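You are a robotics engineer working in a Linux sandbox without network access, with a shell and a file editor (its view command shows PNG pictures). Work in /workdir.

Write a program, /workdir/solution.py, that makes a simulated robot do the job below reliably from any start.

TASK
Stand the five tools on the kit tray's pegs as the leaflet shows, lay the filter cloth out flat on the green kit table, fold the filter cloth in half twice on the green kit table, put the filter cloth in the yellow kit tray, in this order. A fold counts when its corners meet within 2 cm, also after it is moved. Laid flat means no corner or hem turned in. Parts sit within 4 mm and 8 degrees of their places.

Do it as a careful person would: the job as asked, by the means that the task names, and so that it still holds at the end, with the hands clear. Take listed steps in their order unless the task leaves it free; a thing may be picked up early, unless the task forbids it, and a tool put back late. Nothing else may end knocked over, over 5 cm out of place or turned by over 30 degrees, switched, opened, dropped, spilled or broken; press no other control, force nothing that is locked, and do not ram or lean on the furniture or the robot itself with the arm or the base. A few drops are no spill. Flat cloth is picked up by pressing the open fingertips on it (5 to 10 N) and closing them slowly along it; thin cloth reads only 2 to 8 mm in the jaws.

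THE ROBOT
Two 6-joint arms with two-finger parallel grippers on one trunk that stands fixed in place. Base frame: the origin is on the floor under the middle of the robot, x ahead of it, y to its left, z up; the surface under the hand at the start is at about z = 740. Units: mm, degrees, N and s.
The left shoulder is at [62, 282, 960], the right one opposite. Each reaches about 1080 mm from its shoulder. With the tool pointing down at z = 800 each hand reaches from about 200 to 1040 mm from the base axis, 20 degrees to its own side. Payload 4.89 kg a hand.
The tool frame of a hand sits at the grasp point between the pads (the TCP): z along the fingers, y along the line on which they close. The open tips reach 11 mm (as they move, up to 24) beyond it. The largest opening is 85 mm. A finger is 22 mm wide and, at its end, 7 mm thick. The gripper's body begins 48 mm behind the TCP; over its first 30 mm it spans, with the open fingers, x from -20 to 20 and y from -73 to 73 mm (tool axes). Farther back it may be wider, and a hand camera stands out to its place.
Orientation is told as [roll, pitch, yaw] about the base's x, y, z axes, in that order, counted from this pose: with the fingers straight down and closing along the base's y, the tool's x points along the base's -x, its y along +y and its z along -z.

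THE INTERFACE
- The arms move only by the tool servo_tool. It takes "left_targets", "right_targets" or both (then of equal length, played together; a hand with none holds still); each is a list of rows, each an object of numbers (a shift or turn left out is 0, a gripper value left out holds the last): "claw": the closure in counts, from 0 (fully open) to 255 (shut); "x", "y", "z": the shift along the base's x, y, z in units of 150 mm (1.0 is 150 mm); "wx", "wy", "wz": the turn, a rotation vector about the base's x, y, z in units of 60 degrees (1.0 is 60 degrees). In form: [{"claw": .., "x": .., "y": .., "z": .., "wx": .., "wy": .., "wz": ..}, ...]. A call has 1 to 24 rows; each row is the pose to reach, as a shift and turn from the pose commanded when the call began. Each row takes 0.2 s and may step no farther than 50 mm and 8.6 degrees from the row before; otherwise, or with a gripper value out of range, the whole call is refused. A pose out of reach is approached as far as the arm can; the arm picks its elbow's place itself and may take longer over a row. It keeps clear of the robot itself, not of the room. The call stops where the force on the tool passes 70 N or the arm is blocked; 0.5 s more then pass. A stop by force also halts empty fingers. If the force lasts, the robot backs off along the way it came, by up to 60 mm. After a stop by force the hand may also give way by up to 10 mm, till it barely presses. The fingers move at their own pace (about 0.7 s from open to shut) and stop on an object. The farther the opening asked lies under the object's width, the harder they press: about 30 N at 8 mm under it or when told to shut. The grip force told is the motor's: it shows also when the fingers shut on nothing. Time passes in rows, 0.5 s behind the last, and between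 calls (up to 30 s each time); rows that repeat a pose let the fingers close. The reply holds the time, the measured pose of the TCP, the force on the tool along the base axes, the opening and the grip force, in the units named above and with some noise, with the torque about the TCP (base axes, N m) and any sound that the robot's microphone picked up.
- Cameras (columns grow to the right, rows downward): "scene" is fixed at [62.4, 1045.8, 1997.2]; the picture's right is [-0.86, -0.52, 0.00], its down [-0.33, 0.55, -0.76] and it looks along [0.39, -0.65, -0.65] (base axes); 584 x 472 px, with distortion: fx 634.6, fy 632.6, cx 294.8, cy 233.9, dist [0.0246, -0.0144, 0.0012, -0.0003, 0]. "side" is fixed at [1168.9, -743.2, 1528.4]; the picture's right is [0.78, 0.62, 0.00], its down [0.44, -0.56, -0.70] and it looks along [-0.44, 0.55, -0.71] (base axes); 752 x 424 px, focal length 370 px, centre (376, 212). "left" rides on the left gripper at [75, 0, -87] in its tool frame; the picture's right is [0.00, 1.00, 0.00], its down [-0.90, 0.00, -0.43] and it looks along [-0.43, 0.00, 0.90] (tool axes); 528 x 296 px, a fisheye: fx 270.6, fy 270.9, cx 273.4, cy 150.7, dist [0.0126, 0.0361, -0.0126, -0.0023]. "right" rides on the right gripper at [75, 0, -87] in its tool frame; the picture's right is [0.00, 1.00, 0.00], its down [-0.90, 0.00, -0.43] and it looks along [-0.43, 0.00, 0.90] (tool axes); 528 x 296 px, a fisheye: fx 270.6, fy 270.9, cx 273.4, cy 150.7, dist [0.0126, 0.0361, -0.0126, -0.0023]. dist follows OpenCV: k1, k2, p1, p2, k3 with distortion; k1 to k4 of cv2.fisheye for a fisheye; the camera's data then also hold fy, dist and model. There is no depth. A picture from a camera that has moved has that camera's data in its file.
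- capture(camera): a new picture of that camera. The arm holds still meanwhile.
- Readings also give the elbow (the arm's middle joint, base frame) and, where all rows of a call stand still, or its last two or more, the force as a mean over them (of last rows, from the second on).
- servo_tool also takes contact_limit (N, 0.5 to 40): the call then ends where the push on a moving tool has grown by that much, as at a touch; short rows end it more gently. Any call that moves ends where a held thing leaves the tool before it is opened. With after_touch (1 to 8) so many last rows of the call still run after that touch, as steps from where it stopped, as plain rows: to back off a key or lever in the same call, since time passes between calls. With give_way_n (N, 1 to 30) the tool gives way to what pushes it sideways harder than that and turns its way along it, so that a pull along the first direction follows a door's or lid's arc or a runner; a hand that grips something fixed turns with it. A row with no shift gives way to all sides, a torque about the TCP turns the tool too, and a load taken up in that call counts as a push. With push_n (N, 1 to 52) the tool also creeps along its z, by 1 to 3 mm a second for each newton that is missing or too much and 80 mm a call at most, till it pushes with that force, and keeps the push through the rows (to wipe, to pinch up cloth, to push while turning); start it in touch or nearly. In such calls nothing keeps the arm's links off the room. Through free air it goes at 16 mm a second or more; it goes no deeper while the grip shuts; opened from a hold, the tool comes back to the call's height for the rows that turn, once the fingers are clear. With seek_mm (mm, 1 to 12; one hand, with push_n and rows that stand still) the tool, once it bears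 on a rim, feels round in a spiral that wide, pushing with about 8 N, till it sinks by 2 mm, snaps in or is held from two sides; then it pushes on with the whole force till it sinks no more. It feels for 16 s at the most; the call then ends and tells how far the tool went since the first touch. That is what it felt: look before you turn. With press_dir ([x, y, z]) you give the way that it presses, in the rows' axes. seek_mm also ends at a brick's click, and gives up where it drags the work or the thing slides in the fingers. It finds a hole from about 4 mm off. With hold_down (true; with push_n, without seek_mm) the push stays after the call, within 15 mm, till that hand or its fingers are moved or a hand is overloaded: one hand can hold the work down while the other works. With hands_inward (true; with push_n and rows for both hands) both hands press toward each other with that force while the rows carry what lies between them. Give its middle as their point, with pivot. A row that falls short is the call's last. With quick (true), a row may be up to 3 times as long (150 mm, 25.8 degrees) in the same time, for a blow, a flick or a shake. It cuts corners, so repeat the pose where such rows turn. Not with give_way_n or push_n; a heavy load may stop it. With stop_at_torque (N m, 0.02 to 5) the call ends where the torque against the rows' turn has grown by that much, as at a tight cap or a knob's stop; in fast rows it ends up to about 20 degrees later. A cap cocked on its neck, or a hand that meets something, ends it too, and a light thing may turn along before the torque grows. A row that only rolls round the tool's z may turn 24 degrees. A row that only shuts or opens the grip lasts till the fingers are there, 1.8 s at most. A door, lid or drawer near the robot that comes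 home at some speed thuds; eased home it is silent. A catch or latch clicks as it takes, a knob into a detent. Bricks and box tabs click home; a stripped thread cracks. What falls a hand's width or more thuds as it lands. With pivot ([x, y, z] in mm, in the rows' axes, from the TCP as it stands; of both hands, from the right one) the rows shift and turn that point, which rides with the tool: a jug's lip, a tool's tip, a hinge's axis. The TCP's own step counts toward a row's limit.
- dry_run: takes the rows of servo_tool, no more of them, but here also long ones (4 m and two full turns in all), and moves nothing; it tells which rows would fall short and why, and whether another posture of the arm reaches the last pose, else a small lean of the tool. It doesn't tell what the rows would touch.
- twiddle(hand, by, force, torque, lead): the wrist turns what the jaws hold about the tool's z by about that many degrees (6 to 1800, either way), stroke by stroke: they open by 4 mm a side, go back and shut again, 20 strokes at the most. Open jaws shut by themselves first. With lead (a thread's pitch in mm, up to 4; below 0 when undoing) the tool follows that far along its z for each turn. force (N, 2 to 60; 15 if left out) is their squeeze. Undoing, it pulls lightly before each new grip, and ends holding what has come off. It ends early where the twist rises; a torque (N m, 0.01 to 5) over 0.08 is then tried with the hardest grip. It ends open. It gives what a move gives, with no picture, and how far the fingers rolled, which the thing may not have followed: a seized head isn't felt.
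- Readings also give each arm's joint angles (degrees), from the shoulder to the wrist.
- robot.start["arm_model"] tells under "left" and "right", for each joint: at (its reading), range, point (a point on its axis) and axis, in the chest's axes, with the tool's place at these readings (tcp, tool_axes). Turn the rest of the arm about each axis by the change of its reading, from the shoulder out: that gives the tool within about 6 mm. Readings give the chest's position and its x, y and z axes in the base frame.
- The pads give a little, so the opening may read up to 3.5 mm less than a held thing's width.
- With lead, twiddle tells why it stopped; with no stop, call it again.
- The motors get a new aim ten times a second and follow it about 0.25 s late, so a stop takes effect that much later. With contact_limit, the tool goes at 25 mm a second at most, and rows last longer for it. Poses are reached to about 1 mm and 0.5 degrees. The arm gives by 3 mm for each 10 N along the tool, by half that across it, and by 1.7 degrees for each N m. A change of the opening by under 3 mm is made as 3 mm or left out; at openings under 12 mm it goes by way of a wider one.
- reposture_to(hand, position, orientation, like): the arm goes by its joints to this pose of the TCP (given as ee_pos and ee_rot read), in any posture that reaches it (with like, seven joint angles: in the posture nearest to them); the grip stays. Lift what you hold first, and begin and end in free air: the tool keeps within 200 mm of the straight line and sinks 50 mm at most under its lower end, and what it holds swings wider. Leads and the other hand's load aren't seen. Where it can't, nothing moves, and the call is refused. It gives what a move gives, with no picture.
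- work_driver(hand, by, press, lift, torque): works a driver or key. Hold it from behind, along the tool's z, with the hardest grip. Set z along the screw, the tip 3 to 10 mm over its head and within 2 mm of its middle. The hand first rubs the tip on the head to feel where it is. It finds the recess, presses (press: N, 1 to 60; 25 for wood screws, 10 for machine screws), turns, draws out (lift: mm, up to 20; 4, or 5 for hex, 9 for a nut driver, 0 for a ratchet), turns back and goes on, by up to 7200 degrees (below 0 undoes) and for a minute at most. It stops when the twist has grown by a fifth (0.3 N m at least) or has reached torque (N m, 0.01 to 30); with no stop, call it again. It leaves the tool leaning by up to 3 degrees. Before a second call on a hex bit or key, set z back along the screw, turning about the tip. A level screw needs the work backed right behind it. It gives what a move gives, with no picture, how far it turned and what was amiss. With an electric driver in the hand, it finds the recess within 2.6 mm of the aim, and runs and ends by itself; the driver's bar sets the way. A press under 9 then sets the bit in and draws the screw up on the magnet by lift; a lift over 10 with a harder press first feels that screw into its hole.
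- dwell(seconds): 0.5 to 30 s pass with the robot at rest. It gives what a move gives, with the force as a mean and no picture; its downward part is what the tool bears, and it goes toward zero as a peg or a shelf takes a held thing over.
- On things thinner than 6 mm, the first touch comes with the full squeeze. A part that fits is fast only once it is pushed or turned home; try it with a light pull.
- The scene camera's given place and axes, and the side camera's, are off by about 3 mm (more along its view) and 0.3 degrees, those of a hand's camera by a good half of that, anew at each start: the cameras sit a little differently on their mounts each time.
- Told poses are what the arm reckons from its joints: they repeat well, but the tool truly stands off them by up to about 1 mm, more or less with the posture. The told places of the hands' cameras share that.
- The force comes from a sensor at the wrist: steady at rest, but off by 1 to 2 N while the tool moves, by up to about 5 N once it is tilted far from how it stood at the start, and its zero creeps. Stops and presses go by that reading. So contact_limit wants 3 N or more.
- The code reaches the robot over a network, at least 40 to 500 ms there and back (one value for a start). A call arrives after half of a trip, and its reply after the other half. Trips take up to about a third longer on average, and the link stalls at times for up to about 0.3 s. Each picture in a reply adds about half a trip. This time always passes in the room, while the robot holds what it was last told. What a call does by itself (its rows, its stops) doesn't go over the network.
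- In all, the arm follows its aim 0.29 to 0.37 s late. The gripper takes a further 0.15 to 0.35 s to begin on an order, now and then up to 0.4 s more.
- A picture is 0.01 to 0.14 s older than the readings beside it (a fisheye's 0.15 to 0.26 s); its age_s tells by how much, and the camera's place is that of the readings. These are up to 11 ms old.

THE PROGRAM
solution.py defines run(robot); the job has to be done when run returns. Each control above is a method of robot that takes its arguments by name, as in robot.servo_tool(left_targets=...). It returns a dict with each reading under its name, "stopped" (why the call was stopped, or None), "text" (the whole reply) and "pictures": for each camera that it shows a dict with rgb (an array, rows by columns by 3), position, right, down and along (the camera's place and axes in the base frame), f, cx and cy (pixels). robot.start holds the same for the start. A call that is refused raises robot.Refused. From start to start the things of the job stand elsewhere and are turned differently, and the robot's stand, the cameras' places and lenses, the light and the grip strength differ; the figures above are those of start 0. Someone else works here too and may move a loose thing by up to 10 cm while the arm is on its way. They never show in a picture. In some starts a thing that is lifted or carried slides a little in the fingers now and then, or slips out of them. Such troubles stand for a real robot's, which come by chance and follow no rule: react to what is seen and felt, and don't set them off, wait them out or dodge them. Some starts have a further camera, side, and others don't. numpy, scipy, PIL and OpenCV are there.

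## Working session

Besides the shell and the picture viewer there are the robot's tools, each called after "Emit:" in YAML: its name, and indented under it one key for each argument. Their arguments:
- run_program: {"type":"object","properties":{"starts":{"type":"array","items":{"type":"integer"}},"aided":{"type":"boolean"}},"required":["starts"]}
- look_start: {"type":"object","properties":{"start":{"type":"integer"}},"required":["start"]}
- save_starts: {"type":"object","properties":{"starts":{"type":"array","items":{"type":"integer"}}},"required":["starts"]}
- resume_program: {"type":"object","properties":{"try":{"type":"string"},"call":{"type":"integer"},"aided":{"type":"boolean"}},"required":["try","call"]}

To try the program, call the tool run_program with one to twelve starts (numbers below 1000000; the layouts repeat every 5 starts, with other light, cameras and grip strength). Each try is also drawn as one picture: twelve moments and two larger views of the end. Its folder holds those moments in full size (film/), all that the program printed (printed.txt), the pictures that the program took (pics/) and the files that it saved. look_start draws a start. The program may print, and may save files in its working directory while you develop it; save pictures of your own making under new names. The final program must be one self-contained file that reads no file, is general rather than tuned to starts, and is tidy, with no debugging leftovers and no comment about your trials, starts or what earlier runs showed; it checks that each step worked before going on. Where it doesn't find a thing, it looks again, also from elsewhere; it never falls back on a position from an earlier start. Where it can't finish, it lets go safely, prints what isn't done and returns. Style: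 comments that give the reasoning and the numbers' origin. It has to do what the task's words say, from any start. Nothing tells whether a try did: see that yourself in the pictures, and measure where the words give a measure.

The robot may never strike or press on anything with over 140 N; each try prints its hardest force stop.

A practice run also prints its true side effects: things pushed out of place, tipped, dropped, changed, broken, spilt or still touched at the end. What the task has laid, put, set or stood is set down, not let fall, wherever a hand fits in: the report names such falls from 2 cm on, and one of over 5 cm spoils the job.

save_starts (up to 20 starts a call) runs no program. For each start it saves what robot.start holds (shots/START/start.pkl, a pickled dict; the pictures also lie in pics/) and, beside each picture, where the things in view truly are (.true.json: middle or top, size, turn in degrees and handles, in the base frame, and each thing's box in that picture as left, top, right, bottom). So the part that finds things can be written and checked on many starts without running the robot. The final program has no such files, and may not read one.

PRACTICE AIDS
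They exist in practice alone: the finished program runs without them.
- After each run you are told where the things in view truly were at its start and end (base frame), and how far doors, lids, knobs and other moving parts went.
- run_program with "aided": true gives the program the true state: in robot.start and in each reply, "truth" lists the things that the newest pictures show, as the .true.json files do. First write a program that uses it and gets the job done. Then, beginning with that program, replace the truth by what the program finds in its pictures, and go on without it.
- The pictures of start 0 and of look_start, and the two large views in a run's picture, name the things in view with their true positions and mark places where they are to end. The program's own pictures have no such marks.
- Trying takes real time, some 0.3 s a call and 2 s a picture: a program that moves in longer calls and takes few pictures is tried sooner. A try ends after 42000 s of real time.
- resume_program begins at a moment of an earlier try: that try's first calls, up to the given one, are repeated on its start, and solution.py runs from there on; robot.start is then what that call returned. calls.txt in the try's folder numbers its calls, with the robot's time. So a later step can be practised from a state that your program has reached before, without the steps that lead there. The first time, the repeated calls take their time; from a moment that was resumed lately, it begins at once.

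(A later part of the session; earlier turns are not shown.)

```bash
cd /workdir; cat src/55_clothwork.py
```

```text
# --------------------------------------------------------------------------
# The cloth's steps.  Hung from two points, the cloth sheds every fold that the fingers don't hold,
# and the table's edge combs it out.  So each laying shows better places to take it for the next.
# --------------------------------------------------------------------------
# The cloth's sides after 0, 1 and 2 folds.
FOLDED = np.array([(LONG, SHORT), (SHORT, LONG / 2), (LONG / 2, SHORT / 2)])
# The flaw of a stack of corners that are about 17 mm apart.
FANNED = 250.0
# A corner that is taken along its bisector is held this far from its tip.
EAR = 55.0
# Upright and side by side, the hands reach this far ahead.
UPRIGHT_REACH = 875.0
# The open cloth keeps this far from the table's edge, so that its near corners show and can be pinched.
MARGIN = 20.0
# The half that ends up on top comes out some 4 mm the longer, so the crease is set off toward it.
CREASE_OFFSET = 2.0
# Folded once and twice, the cloth stands out this far over the table's edge and droops by less than 10 mm.
OVERHANGS = (26.0, 32.0)


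def corner_grip(tip, end):
    """The spot and the outer finger's bearing for a corner at the first (-1) or last (1) end of an edge, or alone (0)."""
    way = tip.way - 45 * end
    return tip.point - (HEM if end else EAR) * heading(way) - end * INSET * heading(way + 90), way


class ClothWork:
    def __init__(self, bench):
        self.bench = bench
        self.rig = bench.rig
        self.hands = ClothHands(bench)
        self.near = None
        self.in_bin = True
        # Where the bin stood, and whether it still has to make room.
        self.bin_home = None
        self.cramped = True
        # How many folds have been made since the cloth was seen flat.
        self.folds = 0
        # Which way the sides now face by which it was held, back to the last laying that opened it further.
        self.tried = []
        # The share of the cloth that lay open at each look, and what was done to it since it was last laid.
        self.shares = []
        self.wiped = []
        self.drawn_in = 0

    def tray_side(self):
        return self.bench.tray.solid(self.bench.tray.place)[..., 1].max()

    def lane(self):
        """Where the cloth is hung up to be opened: midway between tray and bin, and not left of the robot."""
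        box = self.bench.bin
        y = 0.0 if box.place is None else (self.tray_side() + box.solid(box.place)[..., 1].min()) / 2
        return np.array([self.bench.front + 100, min(y, 0.0)])

    # ---- looking ----

    def overview(self, follow=2):
        """The outline from as close as the cloth's size allows, by two views in which the fingers hide different parts.

        The views are moved after the cloth up to `follow` times.
        """
        bench, pictures = self.bench, []
        ahead, aside, height = ((100, 95, 280), (-10, 70, 215), (20, 50, 150))[self.folds]
        x = np.clip(self.near[0] + ahead, bench.front + 100, bench.front + 145)
        hand = "left" if self.near[1] > 20 else "right"
        for side in (-1, 1):
            pos = above((x, self.near[1] + side * aside), height)
            bench.travel_alone(hand, pos, within_reach(hand, pos, facing(30 * side, -14)), gap=0.0)
            pictures.append(self.rig.picture(hand))
        if hand == "right":
            bench.gauge_front(pictures[0])
        bench.follow_boxes(pictures)
        outline = Outline(bench, pictures, self.near, bench.floor(self.near) + 1 + 3 * self.folds)
        if not follow:
            return outline
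        off, self.near = abs(outline.middle[1] - self.near[1]), outline.middle
        return outline if off < 100 else self.overview(follow - 1)

    def search(self):
        """Find the cloth anywhere on the table, by what it hides at the height of a heap's girth."""
        bench = self.bench
        near = self.near if self.near is not None else bench.heap[0][:2] if bench.heap is not None else MEETING
        try:
            outline = Outline(bench, bench.look_over(2), near, 25.0)
        except Trouble:
            outline = Outline(bench, bench.look_over(len(LOOKOUTS)), near)
        self.near, self.in_bin = outline.middle, bench.over_bin(outline.cells)
        return outline

    def folds_seen(self, outline):
        """Whether the outline is that of the cloth flat or neatly folded, as it should be by now."""
        _, sides, corners = outline.rectangle()
        excess = sides - FOLDED[self.folds]
        fill = len(outline.cells) * CELL ** 2 / sides.prod()
        print("folds", self.folds, "excess", excess, "fill %.3f" % fill, "flaws", [int(c.flaw) for c in corners], _)  # DBG
        outside = box_distance(self.bench.tray.place, self.bench.tray.half, outline.cells)
        on_wall = outside.min() < -3 and outside.max() > 3
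        # Halves that miss each other by 20 mm make a side 10 mm too long.
        return (np.abs(excess).max() < 9 and fill > (0.96 if self.folds else 0.975) and not on_wall
                and max(tip.flaw for tip in corners) < (FANNED if self.folds else CLEAN))

    # ---- taking hold ----

    def plan_corners(self, corners, turn=0.0):
        wishes = {hand: corner_grip(*corner) for hand, corner in corners.items()}
        # Both fingers have to stand on the bare table, and a tip at its edge is only where the cloth hangs over.
        points = np.array([spot + out * heading(way) for spot, way in wishes.values() for out in (0, SPAN)])
        nearest = min(*points[:, 0], *(tip.point[0] for tip, _ in corners.values()))
        if nearest < self.bench.front + 6 or self.bench.room(points).min() < 20:
            return np.inf, None
        return self.hands.plan_grips(wishes, turn=turn, pivot=self.lane())

    def take_corners(self, corners, turn=0.0):
        """Pinch {hand: (tip, end)}, after a last look at each from close by."""
        _, rots = self.plan_corners(corners, turn)
        self.bench.travel({hand: reaching(hand, above(tip.point - 25 * heading(tip.way), 60), rots[hand], MAX_GAP)
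                           for hand, (tip, _) in corners.items()}, MAX_GAP)
        spots, ways = {}, {}
        for hand, (tip, end) in corners.items():
            outline = Outline(self.bench, [self.rig.picture(hand)], tip.point)
            seen = outline.corner(tip.point, tip.way)
            print(hand, "corner", tip.point, int(tip.way), int(tip.flaw), "->", seen.point, int(seen.way), int(seen.flaw))  # DBG
            if np.linalg.norm(outline.cells - tip.point, axis=1).min() > 45:
                raise Trouble("the cloth is no longer where it was")
            if seen.flaw > 1.5 * CLEAN or dist(seen.point, tip.point) > 10:
                seen = tip
            spots[hand], ways[hand] = corner_grip(tip._replace(point=seen.point), end)
        self.hands.pinch(spots, rots, ways)

    def take_heap(self):
        """Take a fold of the heap, as high up as there is one, and well away from any wall under it."""
        bench, outline = self.bench, self.search()
        bench.heap = None
        hand = "left" if outline.middle[1] > -120 else "right"
        cells, depth = outline.cells, outline.depths
        walls = np.min([box_distance(place, half, cells) for place, half, _ in bench.obstacles()], axis=0)
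        far = np.linalg.norm(cells - arm_base(hand)[:2], axis=1) - 890
        spot = cells[np.argmax(np.minimum(depth, 45) + 2 * np.minimum(walls, 50) - 0.3 * np.maximum(far, 0))]
        rot = reaching(hand, above(spot, 100), facing(outward(hand, spot)))[1]
        bench.travel_alone(hand, *tips_at(above(spot, 100), rot), gap=52.0, lowest=130)
        picture = self.rig.picture(hand)
        seen = picture.sample(picture.classes, level(cells[depth > depth.max() / 2][None], 25))
        print("heap bare", np.isin(seen, [GREEN, BLUE]).sum() / max((seen != HIDDEN).sum(), 1))  # DBG
        if np.isin(seen, [GREEN, BLUE]).sum() > 0.2 * (seen != HIDDEN).sum():
            raise Trouble("the cloth is no longer where it was")
        for height in (40.0, 20.0):
            self.rig.move(hand, *tips_at(above(spot, height), rot), contact_limit=TOUCH)
            self.rig.jaws({hand: 0.0})
            if self.rig.gap(hand) > ONE_LAYER:
                # On a thick fold the fingers stop at a light squeeze; shut anew from close by, they give their full one.
                if self.rig.squeeze(hand) < 18:
                    self.rig.jaws({hand: self.rig.gap(hand) + 4.5})
                    self.rig.jaws({hand: 0.0})
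                self.hands.held[hand], self.hands.outer[hand] = (above(spot, height), rot), 1.0
                break
            self.rig.jaws({hand: 52.0})
        else:
            self.hands.pinch({hand: spot}, {hand: rot})
        if self.in_bin:
            self.hands.lift_out(cells)
            self.in_bin = False

    def empty_bin(self):
        self.bench.gauge_box(self.bench.bin)
        if self.bin_home is None:
            self.bin_home = self.bench.bin.place
        self.take_heap()

    def make_room(self):
        """The open cloth barely fits between tray and bin, so the bin waits at the table's left end meanwhile."""
        bench = self.bench
        if bench.bin.place is not None:
            aside = min(GRID[bench.top][:, 1].max() - 30 - bench.bin.half[1], 400.0)
            bench.slide_bin(np.array([bench.front + 360, aside, 0.0]))
        self.cramped = False

    def put_bin_back(self):
        return self.bin_home is None or self.bench.slide_bin(self.bin_home)

    # ---- opening it ----

    def lay_in_line(self):
        """The one holding hand lays the cloth out along the table's front, toward the tray."""
        hand, = self.hands.held
        end = np.array([self.bench.front + 130, self.tray_side() + 110])
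        self.bench.park(OTHER[hand])
        self.hands.touch_down(-90, end, 400.0, rots={hand: facing(0)}, low=14.0, flatter=1.2)
        self.hands.release(hand)
        self.near, self.tried, self.drawn_in, self.folds = end + (0, 140), [], 0, 0

    def lay_open(self, way, side):
        """Hang the cloth between the hands, and lay it out away from the robot (0) or toward it (180).

        `side` is the length of the side that they hold, or None if it is no whole side.
        """
        hands, front, y = self.hands, self.bench.front, self.lane()[1]
        turn = yawed(90 - bearing(hands.held["left"][0] - hands.held["right"][0]))
        rots = {hand: turn * rot for hand, (_, rot) in hands.held.items()}
        height = LONG + SHORT - (side or SHORT) - HEM + 22
        hands.lead(hands.station(self.lane(), 0.85 * height), hands.station(self.lane(), height, 90, rots))
        if side is None or hands.width() < side - 2 * INSET - 7:
            hands.stretch(max(LONG, hands.width() + 10))
        depth = LONG + SHORT - (side or (LONG if hands.width() > SHORT else SHORT))
        self.near, self.wiped, self.drawn_in = np.array([front + MARGIN + depth / 2, y]), [], 0

        def free(x):
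            """Whether the hands, which may lean, can open there."""
            return all(clearance(self.bench.obstacles(), *hand_spheres(*tips_at(point, rot, SPAN), SPAN)) > 12
                       for point, rot in hands.station(np.array([x + SPAN / 2 + 6, y]), 0).values())
        if way:
            hands.touch_down(way, np.array([front + MARGIN + HEM + 6, y]), depth - HEM, low=SWEEP)
        else:
            far = max(itertools.takewhile(free, np.linspace(front + 100, UPRIGHT_REACH, 15)), default=front + 100)
            steps = ((front - 35, depth - HEM), (front - 40, 80), (far, SWEEP))
            hands.lead(*(hands.station(np.array([x, y]), height) for x, height in steps))
        hands.settle(way)

    def relay(self, outline):
        """Lay the cloth anew by the best two places to hold it; gives whether there are any.

        Costs are in square mm of flaw.  A straight stretch as long as a side is most likely a free edge, above all
        where it last hung lowest; any other one is a fold or ends in a hem, but is better than two mere tips.
        A hem only falls open when the opposite side is held, so each side gets its turn.
        """
        holds = []
        for first, last, flaw in outline.sides():
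            length = dist(first.point, last.point)
            side = LONG if length > SHORT + 8 else SHORT
            miss = abs(side - length)
            holds.append((15 * min(miss, 40) + 3 * miss + 0.3 * flaw, (first, -1), (last, 1), side if miss < 16 else None))
        for first, last in itertools.permutations(outline.tips, 2):
            length = dist(corner_grip(first, 0)[0], corner_grip(last, 0)[0])
            if length > NARROWEST and left_of(last.point - first.point) @ (outline.middle - first.point) > -25:
                holds.append((1900 - 2 * length, (first, 0), (last, 0), None))
        plans = []
        for (cost, first, last, side), way in itertools.product(holds, (0, 180)):
            out = bearing(last[0].point - first[0].point) - 90
            apart = np.abs(wrap(out - np.array(self.tried)))
            cost += 3 * np.sum(180 - apart[-1:]) + 500 * np.sum(apart[:-1] < 45)
            if abs(wrap(way - out)) < 105:
                corners = dict(zip(HANDS if way else HANDS[::-1], (first, last)))
                plans.append((cost + first[0].flaw + last[0].flaw + 0.5 * way, corners, out, way, side))
        plans.sort(key=lambda plan: plan[0])
        print("plans", *[(int(p[0]), *[p[1][h][0].point.astype(int).tolist() for h in HANDS], p[1]["left"][1], *p[3:]) for p in plans[:4]])  # DBG
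        for _, corners, out, way, side in plans:
            turn = wrap(way - out)
            if self.plan_corners(corners, turn)[0] < 200:
                self.tried.append(out)
                self.take_corners(corners, turn)
                self.lay_open(way, side)
                self.tried = [out + turn for out in self.tried]
                return True
        return False

    def smooth(self, outline):
        """Wipe out corners and hems that are turned in by too little to fall open; gives whether there were any."""
        count = len(self.wiped)
        for point, way, depth in outline.notches():
            if depth > 34 or len(self.wiped) > min(count + 1, 5) or any(dist(point, other) < 50 for other in self.wiped):
                continue
            length = min(2 * depth + 26, 80.0)
            spot = point - (length + 11) * heading(way)
            cost, rots = min((self.hands.plan_grips({hand: (spot, way)}, length) for hand in HANDS), key=lambda plan: plan[0])
            print("wipe", point, int(way), int(depth), cost)  # DBG
            if rots:
                self.wiped.append(point)
                (hand, rot), = rots.items()
                self.hands.wipe(hand, spot, way, rot, length)
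        return len(self.wiped) > count

    def draw_in(self, outline):
        """Slide cloth that hangs over the table's edge onto the table, by its far corners; gives whether it did."""
        front, cells = self.bench.front, outline.cells
        cut, inner = cells[cells[:, 0] < front + 10, 1], cells[outline.depths > min(35, 0.8 * outline.depths.max())]
        if len(cut) < 8 or self.drawn_in == 2:
            return False
        # How far it hangs over follows from its far side and its full depth; a tip does so by half its width at most.
        depth = LONG if self.drawn_in or np.ptp(cells[:, 1]) < (LONG + SHORT) / 2 else SHORT
        by = np.array([MARGIN + np.clip(front + depth - cells[:, 0].max(), 0, min(np.ptp(cut) / 2, 45)), 0.0])
        spots = {hand: inner[np.argmax(inner @ (1, SIDE[hand]))] for hand in HANDS}
        if spots["left"][1] - spots["right"][1] < NARROWEST - 20:
            spots = {"right": inner[np.argmax(inner[:, 0] - np.abs(inner[:, 1] - cut.mean()))]}
        print("draw in", by, spots)  # DBG
        self.hands.slide(spots, by, {hand: facing(-90) for hand in spots})
        self.near, self.drawn_in = self.near + by, self.drawn_in + 1
        return True

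    def open_further(self, outline):
        share = len(outline.cells) * CELL ** 2 / (LONG * SHORT)
        if self.draw_in(outline) or share > 0.87 and self.smooth(outline):
            return
        if share > max(self.shares, default=0.0) + 0.04:
            self.tried = self.tried[-1:]
        self.shares.append(share)
        # Folds that four layings have not undone are shaken up by a fresh start.
        stuck = len(self.shares) > 4 and max(self.shares[-4:]) < min(max(self.shares[:-4]) + 0.02, 0.87)
        if stuck or not self.relay(outline):
            self.shares = []
            self.take_heap()

    # ---- folding and stowing ----

    def fold_once(self, outline):
        """Both hands lift the cloth by its midline, so that the halves hang together, and lay it down."""
        hands = self.hands
        place, sides, _ = outline.rectangle()
        way = wrap(place[2] - 45, 180) + 45
        across = heading(wrap(way - 45, 180) + 135)
        spots = {hand: place[:2] - CREASE_OFFSET * heading(way) + SIDE[hand] * (sides[1] / 2 - INSET - 2) * across
                 for hand in HANDS}
        _, rots = hands.plan_grips({hand: (spot, way) for hand, spot in spots.items()})
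        if rots is None:
            raise Trouble("the fingers can't get at the cloth's midline")
        self.bench.travel({hand: tips_at(above(spots[hand], 45), rots[hand], SPAN) for hand in HANDS}, SPAN)
        hands.pinch(spots, rots)
        self.folds, self.near = 1, np.array([min(place[0], self.bench.front + 165), place[1]])
        hands.touch_down(way, self.near + (LONG / 4 - SPAN / 2) * heading(way), (LONG - SPAN) / 2)
        hands.sweep_off(way)

    def fold_again(self, outline):
        """A pinch would crumple the two layers apart.

        So one end is slid out over the table's edge, taken there by its faces, and laid over on the other end.
        """
        hands, front = self.hands, self.bench.front
        place, (length, width), _ = outline.rectangle()
        self.near = np.array([front - OVERHANGS[0] + length / 2, self.tray_side() + 190])
        for _ in range(3):
            along = wrap(place[2] - 135, 180) + 135
            # The hands stand on a diagonal, since one straight behind the other would touch its wrist.
            hands.slide({hand: place[:2] + SIDE[hand] * 95 * heading(along - 42) for hand in HANDS}, self.near - place[:2],
                        {hand: facing(along - 135 - 45 * SIDE[hand]) for hand in HANDS}, gap=30.0, turn=180 - along)
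            place, (seen, _), _ = self.overview(follow=0).rectangle()
            way = wrap(place[2], 180)
            place[:2] -= (length - seen) / 2 * heading(way)
            print("slid", place - np.r_[self.near, 0])  # DBG
            if abs(place[0] - self.near[0]) + abs(way) * np.radians(width / 2) < 5:
                break
        else:
            raise Trouble("the cloth does not slide to the table's edge")
        start = place[:2] - (place[0] - front + EDGE_GAP) * heading(way)
        half = dist(start, place[:2]) + EDGE_RETREAT
        spots = {hand: start + (0, SIDE[hand] * (width / 2 - INSET - 2)) for hand in HANDS}
        # The cameras stand out to the sides, and the wrists lean apart.
        rots = {hand: facing(-90 * SIDE[hand], 8) for hand in HANDS}
        hands.take_edge(spots, rots, TWO_LAYERS)
        self.folds, self.near = 2, place[:2] + length / 4 * heading(way)

        def station(ahead, height, lean=0.0):
            return hands.station(place[:2] + ahead * heading(way), height,
                                 rots={hand: facing(0, lean) * rot for hand, rot in rots.items()})
        # The crease forms under the top of the arc.  Its loop takes up some 16 mm.
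        hands.lead(station(4 - half, 25, 50), station(-0.55 * half, 0.7 * half, 20), station(0, half), speed=120)
        hands.lead(station(0.55 * half, 0.6 * half), station(half - 19, 24), station(half - 16, 12), speed=120)
        hands.sweep_off(way)

    def stow(self, outline):
        """The fold is slid out over the table's edge and taken by its faces, so that no layer can shift.

        Hung up, the layers would flare apart.  So the cloth is drawn over the table and the tray's left wall like a trailer.
        """
        bench, hands, tray = self.bench, self.hands, self.bench.tray.place
        place, sides, _ = outline.rectangle()
        grip, askew = np.array([bench.front - EDGE_GAP, self.tray_side() + 300]), wrap(place[2] - 90, 180)
        trailing = sides[1] - OVERHANGS[1] + EDGE_GAP
        hands.slide({"right": place[:2]}, grip + (trailing - sides[1] / 2, 0) - place[:2], {"right": facing(askew)},
                    gap=70.0, turn=-askew)
        hands.take_edge({"right": grip}, {"right": facing(-90)}, FOUR_LAYERS)
        # Pulled sideways at one edge, a sheet turns about the point two thirds of the way across it.
        arm = 2 / 3 * sides[1]
        stations = [hands.station(grip + (arm - EDGE_RETREAT, 0) - arm * heading(turn), 20, rots={"right": facing(turn - 90)})
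                    for turn in np.linspace(0, 90 + tray[2], 5)]
        wall = bench.tray.half[1]
        # The bend under the fingers takes up some 18 mm.
        steps = [(wall + 90, 25), (wall + 20, 66), (wall - 20, 66), (wall - 100, 42), (sides[1] / 2 - trailing + 18, 20)]
        stations += [hands.station(from_frame(tray, (COMPARTMENT[0], aside)), height, rots={"right": facing(tray[2])})
                     for aside, height in steps]
        self.near = from_frame(tray, COMPARTMENT)
        hands.lead(*stations, speed=150)
        hands.sweep_off(tray[2] - 90)

    # ---- the whole step ----

    def recover(self):
        """Hands on the table let go; of hands in the air, one keeps the cloth, to lay it out anew."""
        rig, hands = self.rig, self.hands
        hands.held = {hand: (rig.tips(hand), rig.rot(hand)) for hand in hands.held}
        if any(point[2] > TABLE_Z + 18 for point, _ in hands.held.values()):
            keeper = next(filter(hands.holds, hands.held), None)
            for hand in set(hands.held) - {keeper}:
                hands.release(hand)
            if keeper and self.in_bin:
                rig.move(keeper, *reaching(keeper, above(self.near, 90), facing(outward(keeper, self.near))), contact_limit=TUG)
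                hands.release(keeper)
        elif hands.held:
            hands.unpinch()
        if not hands.held:
            self.search()

    def advance(self):
        """Look at the cloth and take it one step on; gives whether it is seen folded in the tray."""
        if self.in_bin:
            self.empty_bin()
        if self.hands.held:
            self.lay_in_line()
        if self.cramped:
            self.make_room()
        outline = self.overview()
        if self.bench.over_bin(outline.middle):
            self.in_bin = True
        elif not self.folds_seen(outline):
            if self.folds:
                self.folds = 0
                raise Trouble("the fold has come out askew")
            self.open_further(outline)
        elif self.folds == 2 and self.bench.floor(outline.middle):
            return True
        else:
            (self.fold_once, self.fold_again, self.stow)[self.folds](outline)
        return False

    def finish(self):
        """Lay the cloth flat, fold it twice and stow it; gives whether that worked."""
        troubled, in_vain = False, 0
        for _ in range(45):
            try:
                if troubled:
                    self.recover()
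                troubled = False
                if self.advance():
                    return True
            except Trouble as trouble:
                print(f"filter cloth: {trouble}")
                troubled = True
                in_vain += isinstance(trouble, Beyond)
                if in_vain == 3:
                    break
        return False
```

```bash
cd /workdir; cat src/10_base.py; cat src/45_outline.py; cat src/60_run.py
```

```text
import collections
import functools
import itertools

import cv2
import numpy as np
from scipy import ndimage, optimize, sparse
from scipy.sparse import csgraph
from scipy.spatial.transform import Rotation

# --------------------------------------------------------------------------
# The robot: geometry, moves and pictures.  Units: mm, degrees, N.
# --------------------------------------------------------------------------
HANDS = ("left", "right")
SIDE = {"left": 1.0, "right": -1.0}
OTHER = {"left": "right", "right": "left"}
UP = np.array([0.0, 0.0, 1.0])
TABLE_Z = 740.0
# Link lengths, as robot.start["arm_model"] gives them.
ARM_BASE = np.array([60.0, 420.0, 960.0])
UPPER_ARM, FOREARM, WRIST_SIDE, WRIST_LINK, WRIST_TO_TCP = 425.0, 392.0, 134.0, 100.0, 242.0
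# The tool's axes at orientation [0, 0, 0], and the hand camera in the tool's frame.
TOOL_AXES = np.diag([-1.0, 1.0, -1.0])
CAMERA_IN_TOOL = np.array([75.0, 0.0, -87.0])
CAMERA_AXES = np.array([[0.0, 1.0, 0.0], [-0.903, 0.0, -0.43], [-0.43, 0.0, 0.903]])
MAX_GAP = 85.2
# Above the 1 to 2 N by which the force reading is off in motion.
TOUCH = 5.0


class Trouble(Exception):
    """A step did not work out; the caller looks again and retries."""


class Beyond(Trouble):
    """A thing is out of sight or of reach, which trying again will hardly mend."""


def unit(v):
    v = np.asarray(v, float)
    return v / max(np.linalg.norm(v), 1e-9)


def dist(a, b):
    return float(np.linalg.norm(np.subtract(a, b)))


def heading(angle):
    return np.array([np.cos(np.radians(angle)), np.sin(np.radians(angle))])


def bearing(v):
    return float(np.degrees(np.arctan2(v[1], v[0])))


def left_of(v):
    return np.array([-v[1], v[0]])


def wrap(angle, period=360.0):
    return (angle + period / 2) % period - period / 2


def above(xy, height):
    """The point that lies so high over the table."""
    return np.array([xy[0], xy[1], TABLE_Z + height])


def facing(yaw, lean=0.0, toward=None):
    """Fingers down and yawed, then swung by `lean` to point toward a bearing."""
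    axis = -left_of(heading(yaw if toward is None else toward))
    return (Rotation.from_rotvec(np.r_[axis, 0.0] * lean, degrees=True)
            * Rotation.from_euler("z", yaw, degrees=True))


def yawed(angle):
    return Rotation.from_euler("z", angle, degrees=True)


def yaw_of(rot):
    """A hand's yaw, read off the line on which its fingers close."""
    return wrap(bearing(rot.apply([0.0, 1.0, 0.0])) - 90)


def between(first, second, share):
    """The pose (position, rotation) part of the way from one pose to another."""
    turn = (second[1] * first[1].inv()).as_rotvec()
    return first[0] + (second[0] - first[0]) * share, Rotation.from_rotvec(turn * share) * first[1]


def poses_along(way):
    """The poses through some waypoints, at most 25 mm and 12 degrees apart."""
    for first, second in zip(way, way[1:]):
        steps = max(dist(first[0], second[0]) / 25, np.degrees((second[1] * first[1].inv()).magnitude()) / 12)
        for share in np.linspace(0, 1, 2 + int(steps)):
            yield between(first, second, share)


def tool_axes(rot):
    return rot.as_matrix() @ TOOL_AXES


def tip_reach(gap):
    """How far the tips stand beyond the TCP: they swing on 57 mm links, 11 mm open to 24 shut."""
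    return 24.0 - 57.0 + np.sqrt(57.0 ** 2 - (gap / 2 - 6.3) ** 2)


def tips_at(point, rot, gap=0.0):
    """The pose with the fingertips to both sides of a point and their lowest edge at its height."""
    axes = tool_axes(rot)
    return point + (11 * abs(axes[2, 0]) + (gap / 2 + 7) * abs(axes[2, 1])) * UP - tip_reach(gap) * axes[:, 2], rot


def arm_base(hand):
    return ARM_BASE * [1.0, SIDE[hand], 1.0]


def outward(hand, point):
    """The bearing of a point from the arm's own base."""
    return bearing(np.asarray(point)[:2] - arm_base(hand)[:2])


def posture(hand, pos, rot):
    """The wrist's middle, the way in which the link behind it points, and the bearing of the arm's plane."""
    along = tool_axes(rot)[:, 2]
    wrist = pos - WRIST_TO_TCP * along
    aside = np.degrees(np.arcsin(min(WRIST_SIDE / dist(wrist[:2], arm_base(hand)[:2]), 1.0)))
    plane = outward(hand, wrist) + SIDE[hand] * aside
    return wrist, np.cross(along, np.r_[heading(plane + 90), 0.0]), plane


def reach_margin(hand, pos, rot):
    """By how many mm the arm, elbow up, is short of being stretched; below 0 if it can't get there."""
    axes, base = tool_axes(rot), arm_base(hand)
    wrist, link, plane = posture(hand, pos, rot)
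    roll = np.degrees(np.arctan2(link @ axes[:, 1], -link @ axes[:, 0]))
    # Stay 20 degrees off the wrist's singularity and inside the last joint's 175 degrees.
    if dist(wrist[:2], base[:2]) < 2 * WRIST_SIDE or np.linalg.norm(link) < 0.34 or abs(roll) > 168:
        return -1000.0
    joint = wrist - WRIST_LINK * unit(link) - base
    return UPPER_ARM + FOREARM - float(np.hypot(joint[:2] @ heading(plane), joint[2]))


def within_reach(hand, pos, rot, margin=6.0):
    """The rotation, leaned away from the arm's base by as little as it takes to reach pos."""
    axis = np.r_[-left_of(heading(outward(hand, pos))), 0.0]
    leaning = (Rotation.from_rotvec(axis * lean, degrees=True) * rot for lean in range(0, 70, 2))
    return next((r for r in leaning if reach_margin(hand, pos, r) > margin), rot)


def reaching(hand, point, rot, gap=0.0):
    """As tips_at, with the hand leaned outward by as much as the reach asks."""
    axis = np.r_[-left_of(heading(outward(hand, point))), 0.0]
    for lean in range(0, 70, 2):
        pose = tips_at(point, Rotation.from_rotvec(axis * lean, degrees=True) * rot, gap)
        if reach_margin(hand, *pose) > 8:
            return pose
    raise Beyond(f"the {hand} hand does not reach that far")


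def hand_spheres(pos, rot, gap):
    """Centres and radii of spheres that stand for fingers, links, body, camera and wrist."""
    tip, half = tip_reach(gap), gap / 2
    finger = [(6, half + 3.5, tip - 4, 5), (6, half + 6, tip - 22, 8), (4, half + 12, tip - 42, 14),
              (0, half / 2 + 36, -48, 18), (0, 42, -72, 22)]
    parts = np.array([(sx * x, sy * y, z, r) for x, y, z, r in finger for sx in (1, -1) for sy in (1, -1)]
                     + [(0, 0, -70, 22), (0, 0, -115, 40), (82, 0, -101, 26)] + [(0, 0, z, 44) for z in (-165, -220, -270)])
    return pos + parts[:, :3] @ tool_axes(rot).T, parts[:, 3]


def arms_apart(left, right, gap=MAX_GAP):
    """The least distance between the arms at two poses; the wrist's housings are 80 mm thick."""
    spheres = []
    for hand, (pos, rot) in zip(HANDS, (left, right)):
        centres, radii = hand_spheres(pos, rot, gap)
        wrist, link, plane = posture(hand, pos, rot)
        housings = wrist + np.array([(50, 0), (100, 0), (130, 0), (100, 67), (100, 134)]) @ [
            -unit(link), np.r_[SIDE[hand] * heading(plane + 90), 0.0]]
        spheres.append((np.vstack([centres, housings]), np.r_[radii, [42.0] * len(housings)]))
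    (first, first_radii), (second, second_radii) = spheres
    return float((np.linalg.norm(first[:, None] - second, axis=-1) - first_radii[:, None] - second_radii).min())


class Rig:
    """The two arms, commanded in absolute poses."""

    def __init__(self, robot):
        self.robot = robot
        self.state = robot.start
        # Rows count from the pose last commanded, so that is kept here.
        self.aim = {hand: (self.pos(hand), self.rot(hand)) for hand in HANDS}
        self.mount_error = {hand: np.zeros(6) for hand in HANDS}

    def pos(self, hand):
        return np.array(self.state[hand + "_ee_pos"], float)

    def rot(self, hand):
        return Rotation.from_euler("xyz", self.state[hand + "_ee_rot"], degrees=True)

    def gap(self, hand):
        return float(self.state[hand + "_finger_gap"])

    def squeeze(self, hand):
        return float(self.state[hand + "_grasp_force"])

    def force(self, hand):
        return np.array(self.state[hand + "_contact_force"], float)

    def steady_force(self, hand):
        self.state = self.robot.dwell(seconds=1.0)
        return self.force(hand)

    def tips(self, hand):
        return self.pos(hand) + tip_reach(self.gap(hand)) * tool_axes(self.rot(hand))[:, 2]

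    def picture(self, hand):
        return Picture(self.robot.capture(camera=hand)["pictures"][hand], self.gap(hand), self.mount_error[hand])

    def play(self, rows, **options):
        """Run rows of (position, rotation, opening or None) per hand; gives why they stopped, or None."""
        for first in range(0, len(next(iter(rows.values()))), 24):
            targets = {}
            for hand, poses in rows.items():
                origin, turned = self.aim[hand]
                targets[hand + "_targets"] = part = []
                for pos, rot, gap in poses[first:first + 24]:
                    step = np.r_[(pos - origin) / 150.0, (rot * turned.inv()).as_rotvec(degrees=True) / 60.0]
                    part.append(dict(zip(("x", "y", "z", "wx", "wy", "wz"), map(float, step))))
                    if gap is not None:
                        part[-1]["claw"] = float(np.clip(255.0 * (1.0 - gap / MAX_GAP), 0.0, 255.0))
            try:
                self.state = self.robot.servo_tool(**targets, **options)
            except self.robot.Refused as refusal:
                raise Trouble(f"a move was refused: {refusal}") from refusal
            stopped = self.state["stopped"]
            for hand, poses in rows.items():
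                pos, rot, _ = poses[first:first + 24][-1]
                # After a stop, a press or a row that fell short, the robot aims at where it stands.
                miss = dist(pos, self.pos(hand)) + 60 * (rot * self.rot(hand).inv()).magnitude()
                give = 1.5 + 0.6 * np.linalg.norm(self.force(hand))
                lost = self.state["stopped"] or miss > give or "push_n" in options
                self.aim[hand] = (self.pos(hand), self.rot(hand)) if lost else (pos, rot)
                if miss > 15 and "push_n" not in options:
                    stopped = stopped or f"the {hand} hand fell short"
            if stopped:
                return stopped
        return None

    def closest(self, paths):
        """How near the arms come to each other on their way, as far as that is under 100 mm."""
        count = max(map(len, paths.values()))
        stages = list(zip(*([self.aim[hand], *paths.get(hand, [self.aim[hand]] * count)] for hand in HANDS)))
        least = 100.0
        for first, second in zip(stages, stages[1:]):
            for share in np.linspace(1, 0, 1 + int(max(dist(a[0], b[0]) for a, b in zip(first, second)) / 35), endpoint=False):
                left, right = (between(a, b, share) for a, b in zip(first, second))
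                if dist(left[0][:2], right[0][:2]) < 400:
                    least = min(least, arms_apart(left, right))
        return least

    def follow(self, paths, speed=240.0, gap=None, **options):
        """Take each hand through its (position, rotation) waypoints, the hands in step."""
        if self.closest(paths) < min(arms_apart(*map(self.aim.get, HANDS)) - 2, 0.0):
            raise Trouble("the arms would touch each other")
        rows = {hand: [] for hand in paths}
        last = {hand: self.aim[hand] for hand in paths}
        most_turn = 24.0 if options.get("quick") else 8.2
        for stage in zip(*paths.values()):
            goals = {hand: (np.asarray(pos, float), rot) for hand, (pos, rot) in zip(paths, stage)}
            count = int(np.ceil(max(max(dist(pos, last[hand][0]) / (0.2 * speed),
                                        np.degrees((rot * last[hand][1].inv()).magnitude()) / most_turn)
                                    for hand, (pos, rot) in goals.items()) - 1e-6))
            for hand, goal in goals.items():
                rows[hand] += [(*between(last[hand], goal, i / count), gap) for i in range(1, count + 1)]
            last = goals
        rows = {hand: poses or [(*last[hand], gap)] for hand, poses in rows.items()}
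        return self.play(rows, **options)

    def move(self, hand, pos, rot=None, **options):
        return self.follow({hand: [(pos, self.aim[hand][1] if rot is None else rot)]}, **options)

    def shift(self, hand, by, **options):
        return self.move(hand, self.aim[hand][0] + by, **options)

    def jaws(self, gaps):
        """Open or shut fingers; such a row lasts until they are there."""
        self.play({hand: [(*self.aim[hand], gap)] for hand, gap in gaps.items()})


# --------------------------------------------------------------------------
# Seeing the cloth.  Its folds hardly show, so all is read from its outline.
# --------------------------------------------------------------------------
# The filter cloth's sides, as measured when it lies flat.
LONG, SHORT = 352.0, 293.0
CELL = 2.0
CELLS = np.stack(np.meshgrid(np.arange(540, 1140, CELL), np.arange(-760, 560, CELL), indexing="ij"), -1)
# A jutting point of the outline: where, which way, and by how many square mm it is off a right-angled corner.
Tip = collections.namedtuple("Tip", "point way flaw")
# A turned-in corner takes away some 300 square mm at least; a wavy hem makes up to 130.
CLEAN = 150.0
# The two hands need this much room to work side by side.
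NARROWEST = 190.0


def inside_box(box, points):
    """How deep points lie in a rectangle (x, y, yaw, length, width)."""
    return -box_distance(box[:3], box[3:] / 2, points)


class Outline:
    """The patch of the table that the cloth covers, or the one nearest to a spot if there are several."""

    def __init__(self, bench, pictures, near, height=1.0):
        seen = np.array([picture.sample(picture.classes, level(CELLS, height)) for picture in pictures])
        pale, other = (np.isin(seen, colours).sum(axis=0) for colours in ([BEIGE, GREY], [BLUE, YELLOW]))
        bare = (seen == GREEN).any(axis=0) | (other >= np.maximum(pale, 1))
        rows, columns = np.moveaxis(np.round((CELLS - GRID[0, 0]) / GRID_STEP).astype(int), -1, 0)
        on_table = bench.top[rows, columns] & (CELLS[..., 0] > bench.front + RIM + 2)
        labels, _ = ndimage.label(ndimage.binary_opening((pale > 0) & ~bare & on_table, np.ones((4, 4))))
        patches = [labels == i for i, size in enumerate(np.bincount(labels.ravel())) if i and size * CELL ** 2 > 3000]
        # The leaflet is as pale as the cloth, but stands at the back of the table, where only the bin may hold that.
        patches = [mask for mask in patches if CELLS[mask][:, 0].mean() < bench.front + 400 or bench.over_bin(CELLS[mask])]
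        if not patches:
            raise Trouble("the cloth is not in sight")
        self.mask = min(patches, key=lambda mask: np.linalg.norm(CELLS[mask] - near, axis=1).min())
        self.mask = ndimage.binary_fill_holes(ndimage.binary_dilation(self.mask, iterations=2) & (pale > 0) & ~bare & on_table)
        self.cells = CELLS[self.mask]
        self.depths = ndimage.distance_transform_edt(self.mask)[self.mask] * CELL
        self.middle = self.cells.mean(axis=0)
        # 1 for cloth, -1 for none, 0 where no picture tells.
        self.votes = np.where(self.mask, 1.0, -1.0 * bare)

    def _fit(self, inside, window, start, steps):
        """Fit a shape, given by how deep points lie inside it; gives its numbers and the area that it gets wrong."""
        near = window & (self.votes != 0)
        points, votes = CELLS[near], self.votes[near]

        def cover(numbers):
            return np.clip(0.5 + inside(numbers, points) / CELL, 0, 1)
        best = climb(lambda numbers: cover(numbers) @ votes, start, steps, 5)
        return best, np.abs(cover(best) - (votes > 0)).sum() * CELL ** 2

    def corner(self, point, way, steps=(4, 4, 8)):
        """The right-angled corner that fits best near a guess."""
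        def inside(tip, points):
            return ((tip[:2] - points) @ np.array([heading(tip[2] - 45), heading(tip[2] + 45)]).T).min(axis=-1)
        tip, flaw = self._fit(inside, box_distance(point - 14 * heading(way), 38.0, CELLS) < 0, [*point, way], steps)
        # A tip that is cut off is the plainest sign of a turned-in corner, so it counts twice.
        return Tip(tip[:2], tip[2], flaw + np.linalg.norm(self.cells - tip[:2], axis=1).min() ** 2)

    def tips(self):
        """The places where cloth fills the least of a circle about the outline."""
        contours, _ = cv2.findContours(self.mask.astype(np.uint8), cv2.RETR_EXTERNAL, cv2.CHAIN_APPROX_NONE)
        columns, rows = max(contours, key=len)[:, 0].T
        disc = cv2.getStructuringElement(cv2.MORPH_ELLIPSE, (31, 31)).astype(np.float32)
        filled = cv2.filter2D((self.votes >= 0).astype(np.float32), -1, disc / disc.sum())[rows, columns]
        filled = np.minimum(filled, 0.05 + cv2.filter2D(self.mask.astype(np.float32), -1, disc / disc.sum())[rows, columns])
        jutting = (filled == ndimage.minimum_filter1d(filled, 31, mode="wrap")) & (filled < 0.43)
        tips = []
        for point in CELLS[rows[jutting], columns[jutting]]:
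            if all(dist(point, tip.point) > 20 for tip in tips):
                behind = self.cells[np.linalg.norm(self.cells - point, axis=1) < 40].mean(axis=0)
                tips.append(self.corner(point, bearing(point - behind)))
        return tips

    def rectangle(self):
        """The nearest rectangle: its place, with the yaw of its longer side, its sides, and its four corners."""
        middle, sides, yaw = cv2.minAreaRect(self.cells.astype(np.float32))
        found, _ = self._fit(inside_box, box_distance(middle, 0.75 * max(sides), CELLS) < 0,
                             [*middle, yaw + 90 * (sides[1] > sides[0]), max(sides), min(sides)], [2, 2, 1, 4, 4])
        return found[:3], found[3:], self._corners_of(found, [(1, 1), (-1, 1), (-1, -1), (1, -1)])

    def _corners_of(self, box, signs):
        """A clean corner is fitted for itself; a turned-in one is put where the box has it."""
        guesses = [(from_frame(box, sign * box[3:] / 2), box[2] + bearing(sign)) for sign in signs]
        return [tip if tip.flaw < 1.5 * CLEAN and dist(tip.point, guess[0]) < 14 else self.corner(*guess, steps=(0, 0, 0))
                for guess, tip in zip(guesses, itertools.starmap(self.corner, guesses))]

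    def sides(self):
        """The long straight stretches: their first and last corner and their flaw; the cloth lies to their left."""
        depth, seen = 60.0, []
        for first, last in itertools.permutations(self.tips, 2):
            span = last.point - first.point
            middle = (first.point + last.point) / 2 + depth / 2 * left_of(unit(span))
            strip = np.r_[middle, bearing(span), np.linalg.norm(span), depth]
            if strip[3] < NARROWEST or self.mask[inside_box(strip, CELLS) > 0].mean() < 0.75:
                continue
            window = box_distance(np.r_[from_frame(strip, (0, -35)), strip[2]], strip[3:] / 2 + (60, 20), CELLS) < 0
            strip, flaw = self._fit(inside_box, window, strip, [4, 4, 2, 8, 0])
            if flaw < 2200 and NARROWEST < strip[3] < LONG + 12 and all(dist(strip[:2], other) > 40 for other in seen):
                seen.append(strip[:2])
                yield *self._corners_of(strip, [(-1, -1), (1, -1)]), flaw

    def notches(self):
        """Where nearly open cloth falls short of its full size: the points of that, the ways out and the depths."""
        place, _, corners = self.rectangle()
        border = [tip.point for tip in corners if tip.flaw > CLEAN]
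        border += [from_frame(place, np.multiply(point, (LONG, SHORT)) / 2)
                   for along in (-0.8, 0.0, 0.8) for end in (-1, 1) for point in ((along, end), (end, along))]
        for point in border:
            apart = np.linalg.norm(self.cells - point, axis=1)
            if apart.min() > (5 if any(point is tip.point for tip in corners) else 8):
                yield point, bearing(point - self.cells[apart < apart.min() + 10].mean(axis=0)), apart.min()

# --------------------------------------------------------------------------
# The job.
# --------------------------------------------------------------------------
def free_hands(rig):
    """Lower what a hand may still hold, and let go."""
    for hand in HANDS:
        if rig.squeeze(hand) > 1.5 and rig.gap(hand) > ONE_LAYER:
            rig.move(hand, above(rig.pos(hand), 30), speed=25, contact_limit=TOUCH)
            rig.jaws({hand: min(rig.gap(hand) + 30, MAX_GAP)})


def run(robot):
    bench = Bench(Rig(robot))
    tool_work, cloth_work = ToolWork(bench), ClothWork(bench)
    off_their_pegs, stowed, tidy = bench.tools, False, False
    try:
        try:
            bench.survey()
        except Trouble:
            bench.survey(len(LOOKOUTS))
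        off_their_pegs = tool_work.stand_all()
        stowed = cloth_work.finish()
        off_their_pegs = tool_work.misplaced()
    except Trouble as trouble:
        print(f"giving up: {trouble}")
    try:
        free_hands(bench.rig)
        tidy = cloth_work.put_bin_back()
        bench.travel(PARKED)
    except Trouble as trouble:
        print(f"the hands are not clear: {trouble}")
    for tool in off_their_pegs:
        print(f"not done: the {tool.name} is not seen on its peg")
    if not stowed:
        print("not done: the filter cloth is not seen folded in the tray")
    if not tidy:
        print("not done: the cloth bin is not seen back in its place")
```

```bash
cd /workdir; ls runs | tail; ls runs/053_start13 runs/053_start13/pics | head -100; cat dev/show.py; cat dev/c3.sh; sh dev/c3.sh 53 13
```

```text
045_start9
046_start9
047_start9
048_start9
049_start9
050_start9
051_start12
052_start17
053_start13
053_start22
runs/053_start13:
calls.txt
film
film.png
log.txt
meta.pkl
pics
printed.txt
solution.py

runs/053_start13/pics:
000_left.json
000_left.png
000_right.json
000_right.png
000_scene.json
000_scene.png
000_side.json
000_side.png
002_left.json
002_left.png
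003_right.json
003_right.png
006_left.json
006_left.png
007_right.json
007_right.png
010_right.json
010_right.png
012_right.json
012_right.png
015_right.json
015_right.png
018_left.json
018_left.png
032_right.json
032_right.png
039_right.json
039_right.png
047_right.json
047_right.png
055_right.json
055_right.png
063_right.json
063_right.png
071_right.json
071_right.png
079_right.json
079_right.png
086_right.json
086_right.png
099_right.json
099_right.png
107_right.json
107_right.png
114_right.json
114_right.png
116_right.json
116_right.png
118_left.json
118_left.png
120_left.json
120_left.png
123_left.json
123_left.png
124_right.json
124_right.png
126_left.json
126_left.png
127_right.json
127_right.png
129_left.json
129_left.png
148_left.json
148_left.png
150_left.json
150_left.png
159_left.json
159_left.png
161_left.json
161_left.png
164_right.json
164_right.png
166_right.json
166_right.png
168_left.json
168_left.png
169_right.json
169_right.png
183_right.json
183_right.png
186_right.json
186_right.png
188_right.json
188_right.png
189_left.json
189_left.png
201_right.json
201_right.png
203_right.json
from util import *
# show.py run start idxlist [cols] [width]
run=int(sys.argv[1]) if sys.argv[1]!='last' else int(sorted(glob.glob('/workdir/runs/*'))[-1].split('/')[-1][:3])
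a=sys.argv[2:]+[None]*5
S=shots(run,None if a[0] in(None,'-') else a[0]); cols,w=int(a[2] or 3),int(a[3] or 440)
idx=range(len(S)) if a[1] in(None,'-') else [i for t in a[1].split(',') for i in (range(int(t.split(':')[0]),min(len(S),int(t.split(':')[1])+1)) if ':' in t else [int(t)])]
ims=[]
for k in idx:
    i=cv2.imread(S.files[k]); s=min(w/i.shape[1],w*0.565/i.shape[0]); i=cv2.resize(i,None,fx=s,fy=s,interpolation=cv2.INTER_AREA if s<1 else cv2.INTER_CUBIC)
    cv2.putText(i,'%d %s %s'%(k,S.meta[k]['cam'],S.meta[k]['where']),(2,12),0,0.45,(255,0,255),1); ims.append(i)
cv2.imwrite('/workdir/tmp/a.png',mont(ims,cols))
#!/bin/bash
cat /workdir/runs/$(printf %03d $1)_start$2/log.txt | sed -n '/take_heap/,$p' | grep -E "^#|PIC.*overview|pinch<|draw_free|stopped|leant" | awk '/PIC.*overview/{c++; if(c%2) next; printf "[%s p%s] ",$1,$3; next} {print}' | grep -v -E "pinch<.* g(39|40)\.|corner \[|^[0-9]+ t[0-9/]+ unpinch" | sed 's/array//g; s/ F\[[^]]*\]//g; s/np.float64//g; s/^# plans \(([^)]*)\).*/  plan \1/; s/stopped in row.*: //; s/pinch<take_corners/pinch/' | cut -c1-${W:-140}
# heap bare 0.0
109 t263/359 draw_free<lift_out L [924.1,235.6,436.2] [0,-20,-12] g3.6/41
# bin [929.  171.9   0.1] [ 30.  207.1  -0.1]
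# bin [959. 379.   0.] [0. 0. 0.]
[133 p32] # folds 0 excess [-116.1 -148.9] fill 1.008 flaws [1290, 886, 1696, 1369] [728.7 -94.6 104.4]
  plan (2502, [628, -25], [695, -226], -1, 180, None)
138 t333/533 pinch L [679.3,-25.7,25.9] [0,0,-72] g1.5/41 R [736.4,-196.3,27.5] [0,0,-72] g4.1/30
140 t339/576 stretch<lay_open L [702.8,90.1,346.1] [0,0,-90] g1.5/40 R [702.7,-143.2,345.4] [0,0,-90] g3.6/30 TOUCH
[150 p36] # folds 0 excess [-31.5 -50.1] fill 0.869 flaws [10158, 3406, 69, 795] [722.3 -35.8 142.5]
  plan (1412, [653, 162], [932, -43], 1, 0, 352.0)
155 t383/761 pinch L [629.8,122.7,27.5] [0,-32,-36] g2.7/14 R [893.0,-73.9,26.5] [0,-4,-36] g2.4/41
[165 p40] # folds 0 excess [-29.3 -55.6] fill 0.936 flaws [1409, 198, 104, 950] [711.8 -44.2  95.9]
# draw in [65.  0.] {'left': ([776., 100.]), 'right': ([ 808., -164.])}
[173 p42] # folds 0 excess [-33.2   1.7] fill 0.961 flaws [1280, 68, 95, 911] [741.  -49.5  95.9]
# draw in [65.  0.] {'left': ([836., 104.]), 'right': ([ 866., -164.])}
[181 p44] # folds 0 excess [-33.7   1.6] fill 1.012 flaws [85, 94, 86, 928] [797.5 -47.7  94.4]
# wipe [ 927.9 -214.1] -91 12 0.4270205023548201
# wipe [ 811.  -223.1] -86 17 15.31408596701227
[191 p46] # folds 0 excess [-31.5   0.9] fill 1.011 flaws [95, 82, 113, 910] [798.1 -48.4  94.2]
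# wipe [785.2 127.2] 105 14 7.448627748277426
# wipe [ 694.  -232.4] -87 18 7.2488999671390815
[201 p48] # folds 0 excess [-11.5  -1.2] fill 0.993 flaws [2452, 80, 106, 842] [796.  -36.8  94.8]
# wipe [636.3 120.6] 119 31 6.452304218981147
# wipe [927.1 145.1] 0 7 4.028412324153615
[211 p50] # folds 0 excess [2.9 1.2] fill 0.999 flaws [74, 77, 80, 72] [788.2 -20.   92.7]
214 t562/1177 pinch<fold_once L [658.0,-28.9,26.5] [0,-4,2] g2.4/30 R [913.4,-15.6,26.6] [1,-12,3] g2.4/32
[223 p52] # folds 1 excess [1.7 2.1] fill 0.988 flaws [117, 73, 137, 64] [768.4 -25.6   2.3]
[231 p54] # slid [0.7 1.3 0.5]
[244 p56] # folds 2 excess [6.1 2.9] fill 0.982 flaws [105, 116, 100, 156] [810.6 -90.5  78.9]
[259 p58] # folds 2 excess [1.9 3.6] fill 1.005 flaws [94, 47, 56, 151] [ 766. -422.    0.]
# offs [[0.0, 0.0, -4.5], [-0.5, 0.8, 0.0], [-0.9, 0.2, 0.0], [0.0, -1.0, 0.0], [0.0, -2.5, 5.6]] [(0.85), (0.87), (0.91), (0.74), (0.76)]
# bin [959. 379.   0.] [ -30.  -207.1    0.1]
# bin [929.  171.9   0.1] [0. 0. 0.]
```

```bash
cd /workdir/dev; python3 show.py 53 13 49:58 3 528
```

```text
(no output)
```

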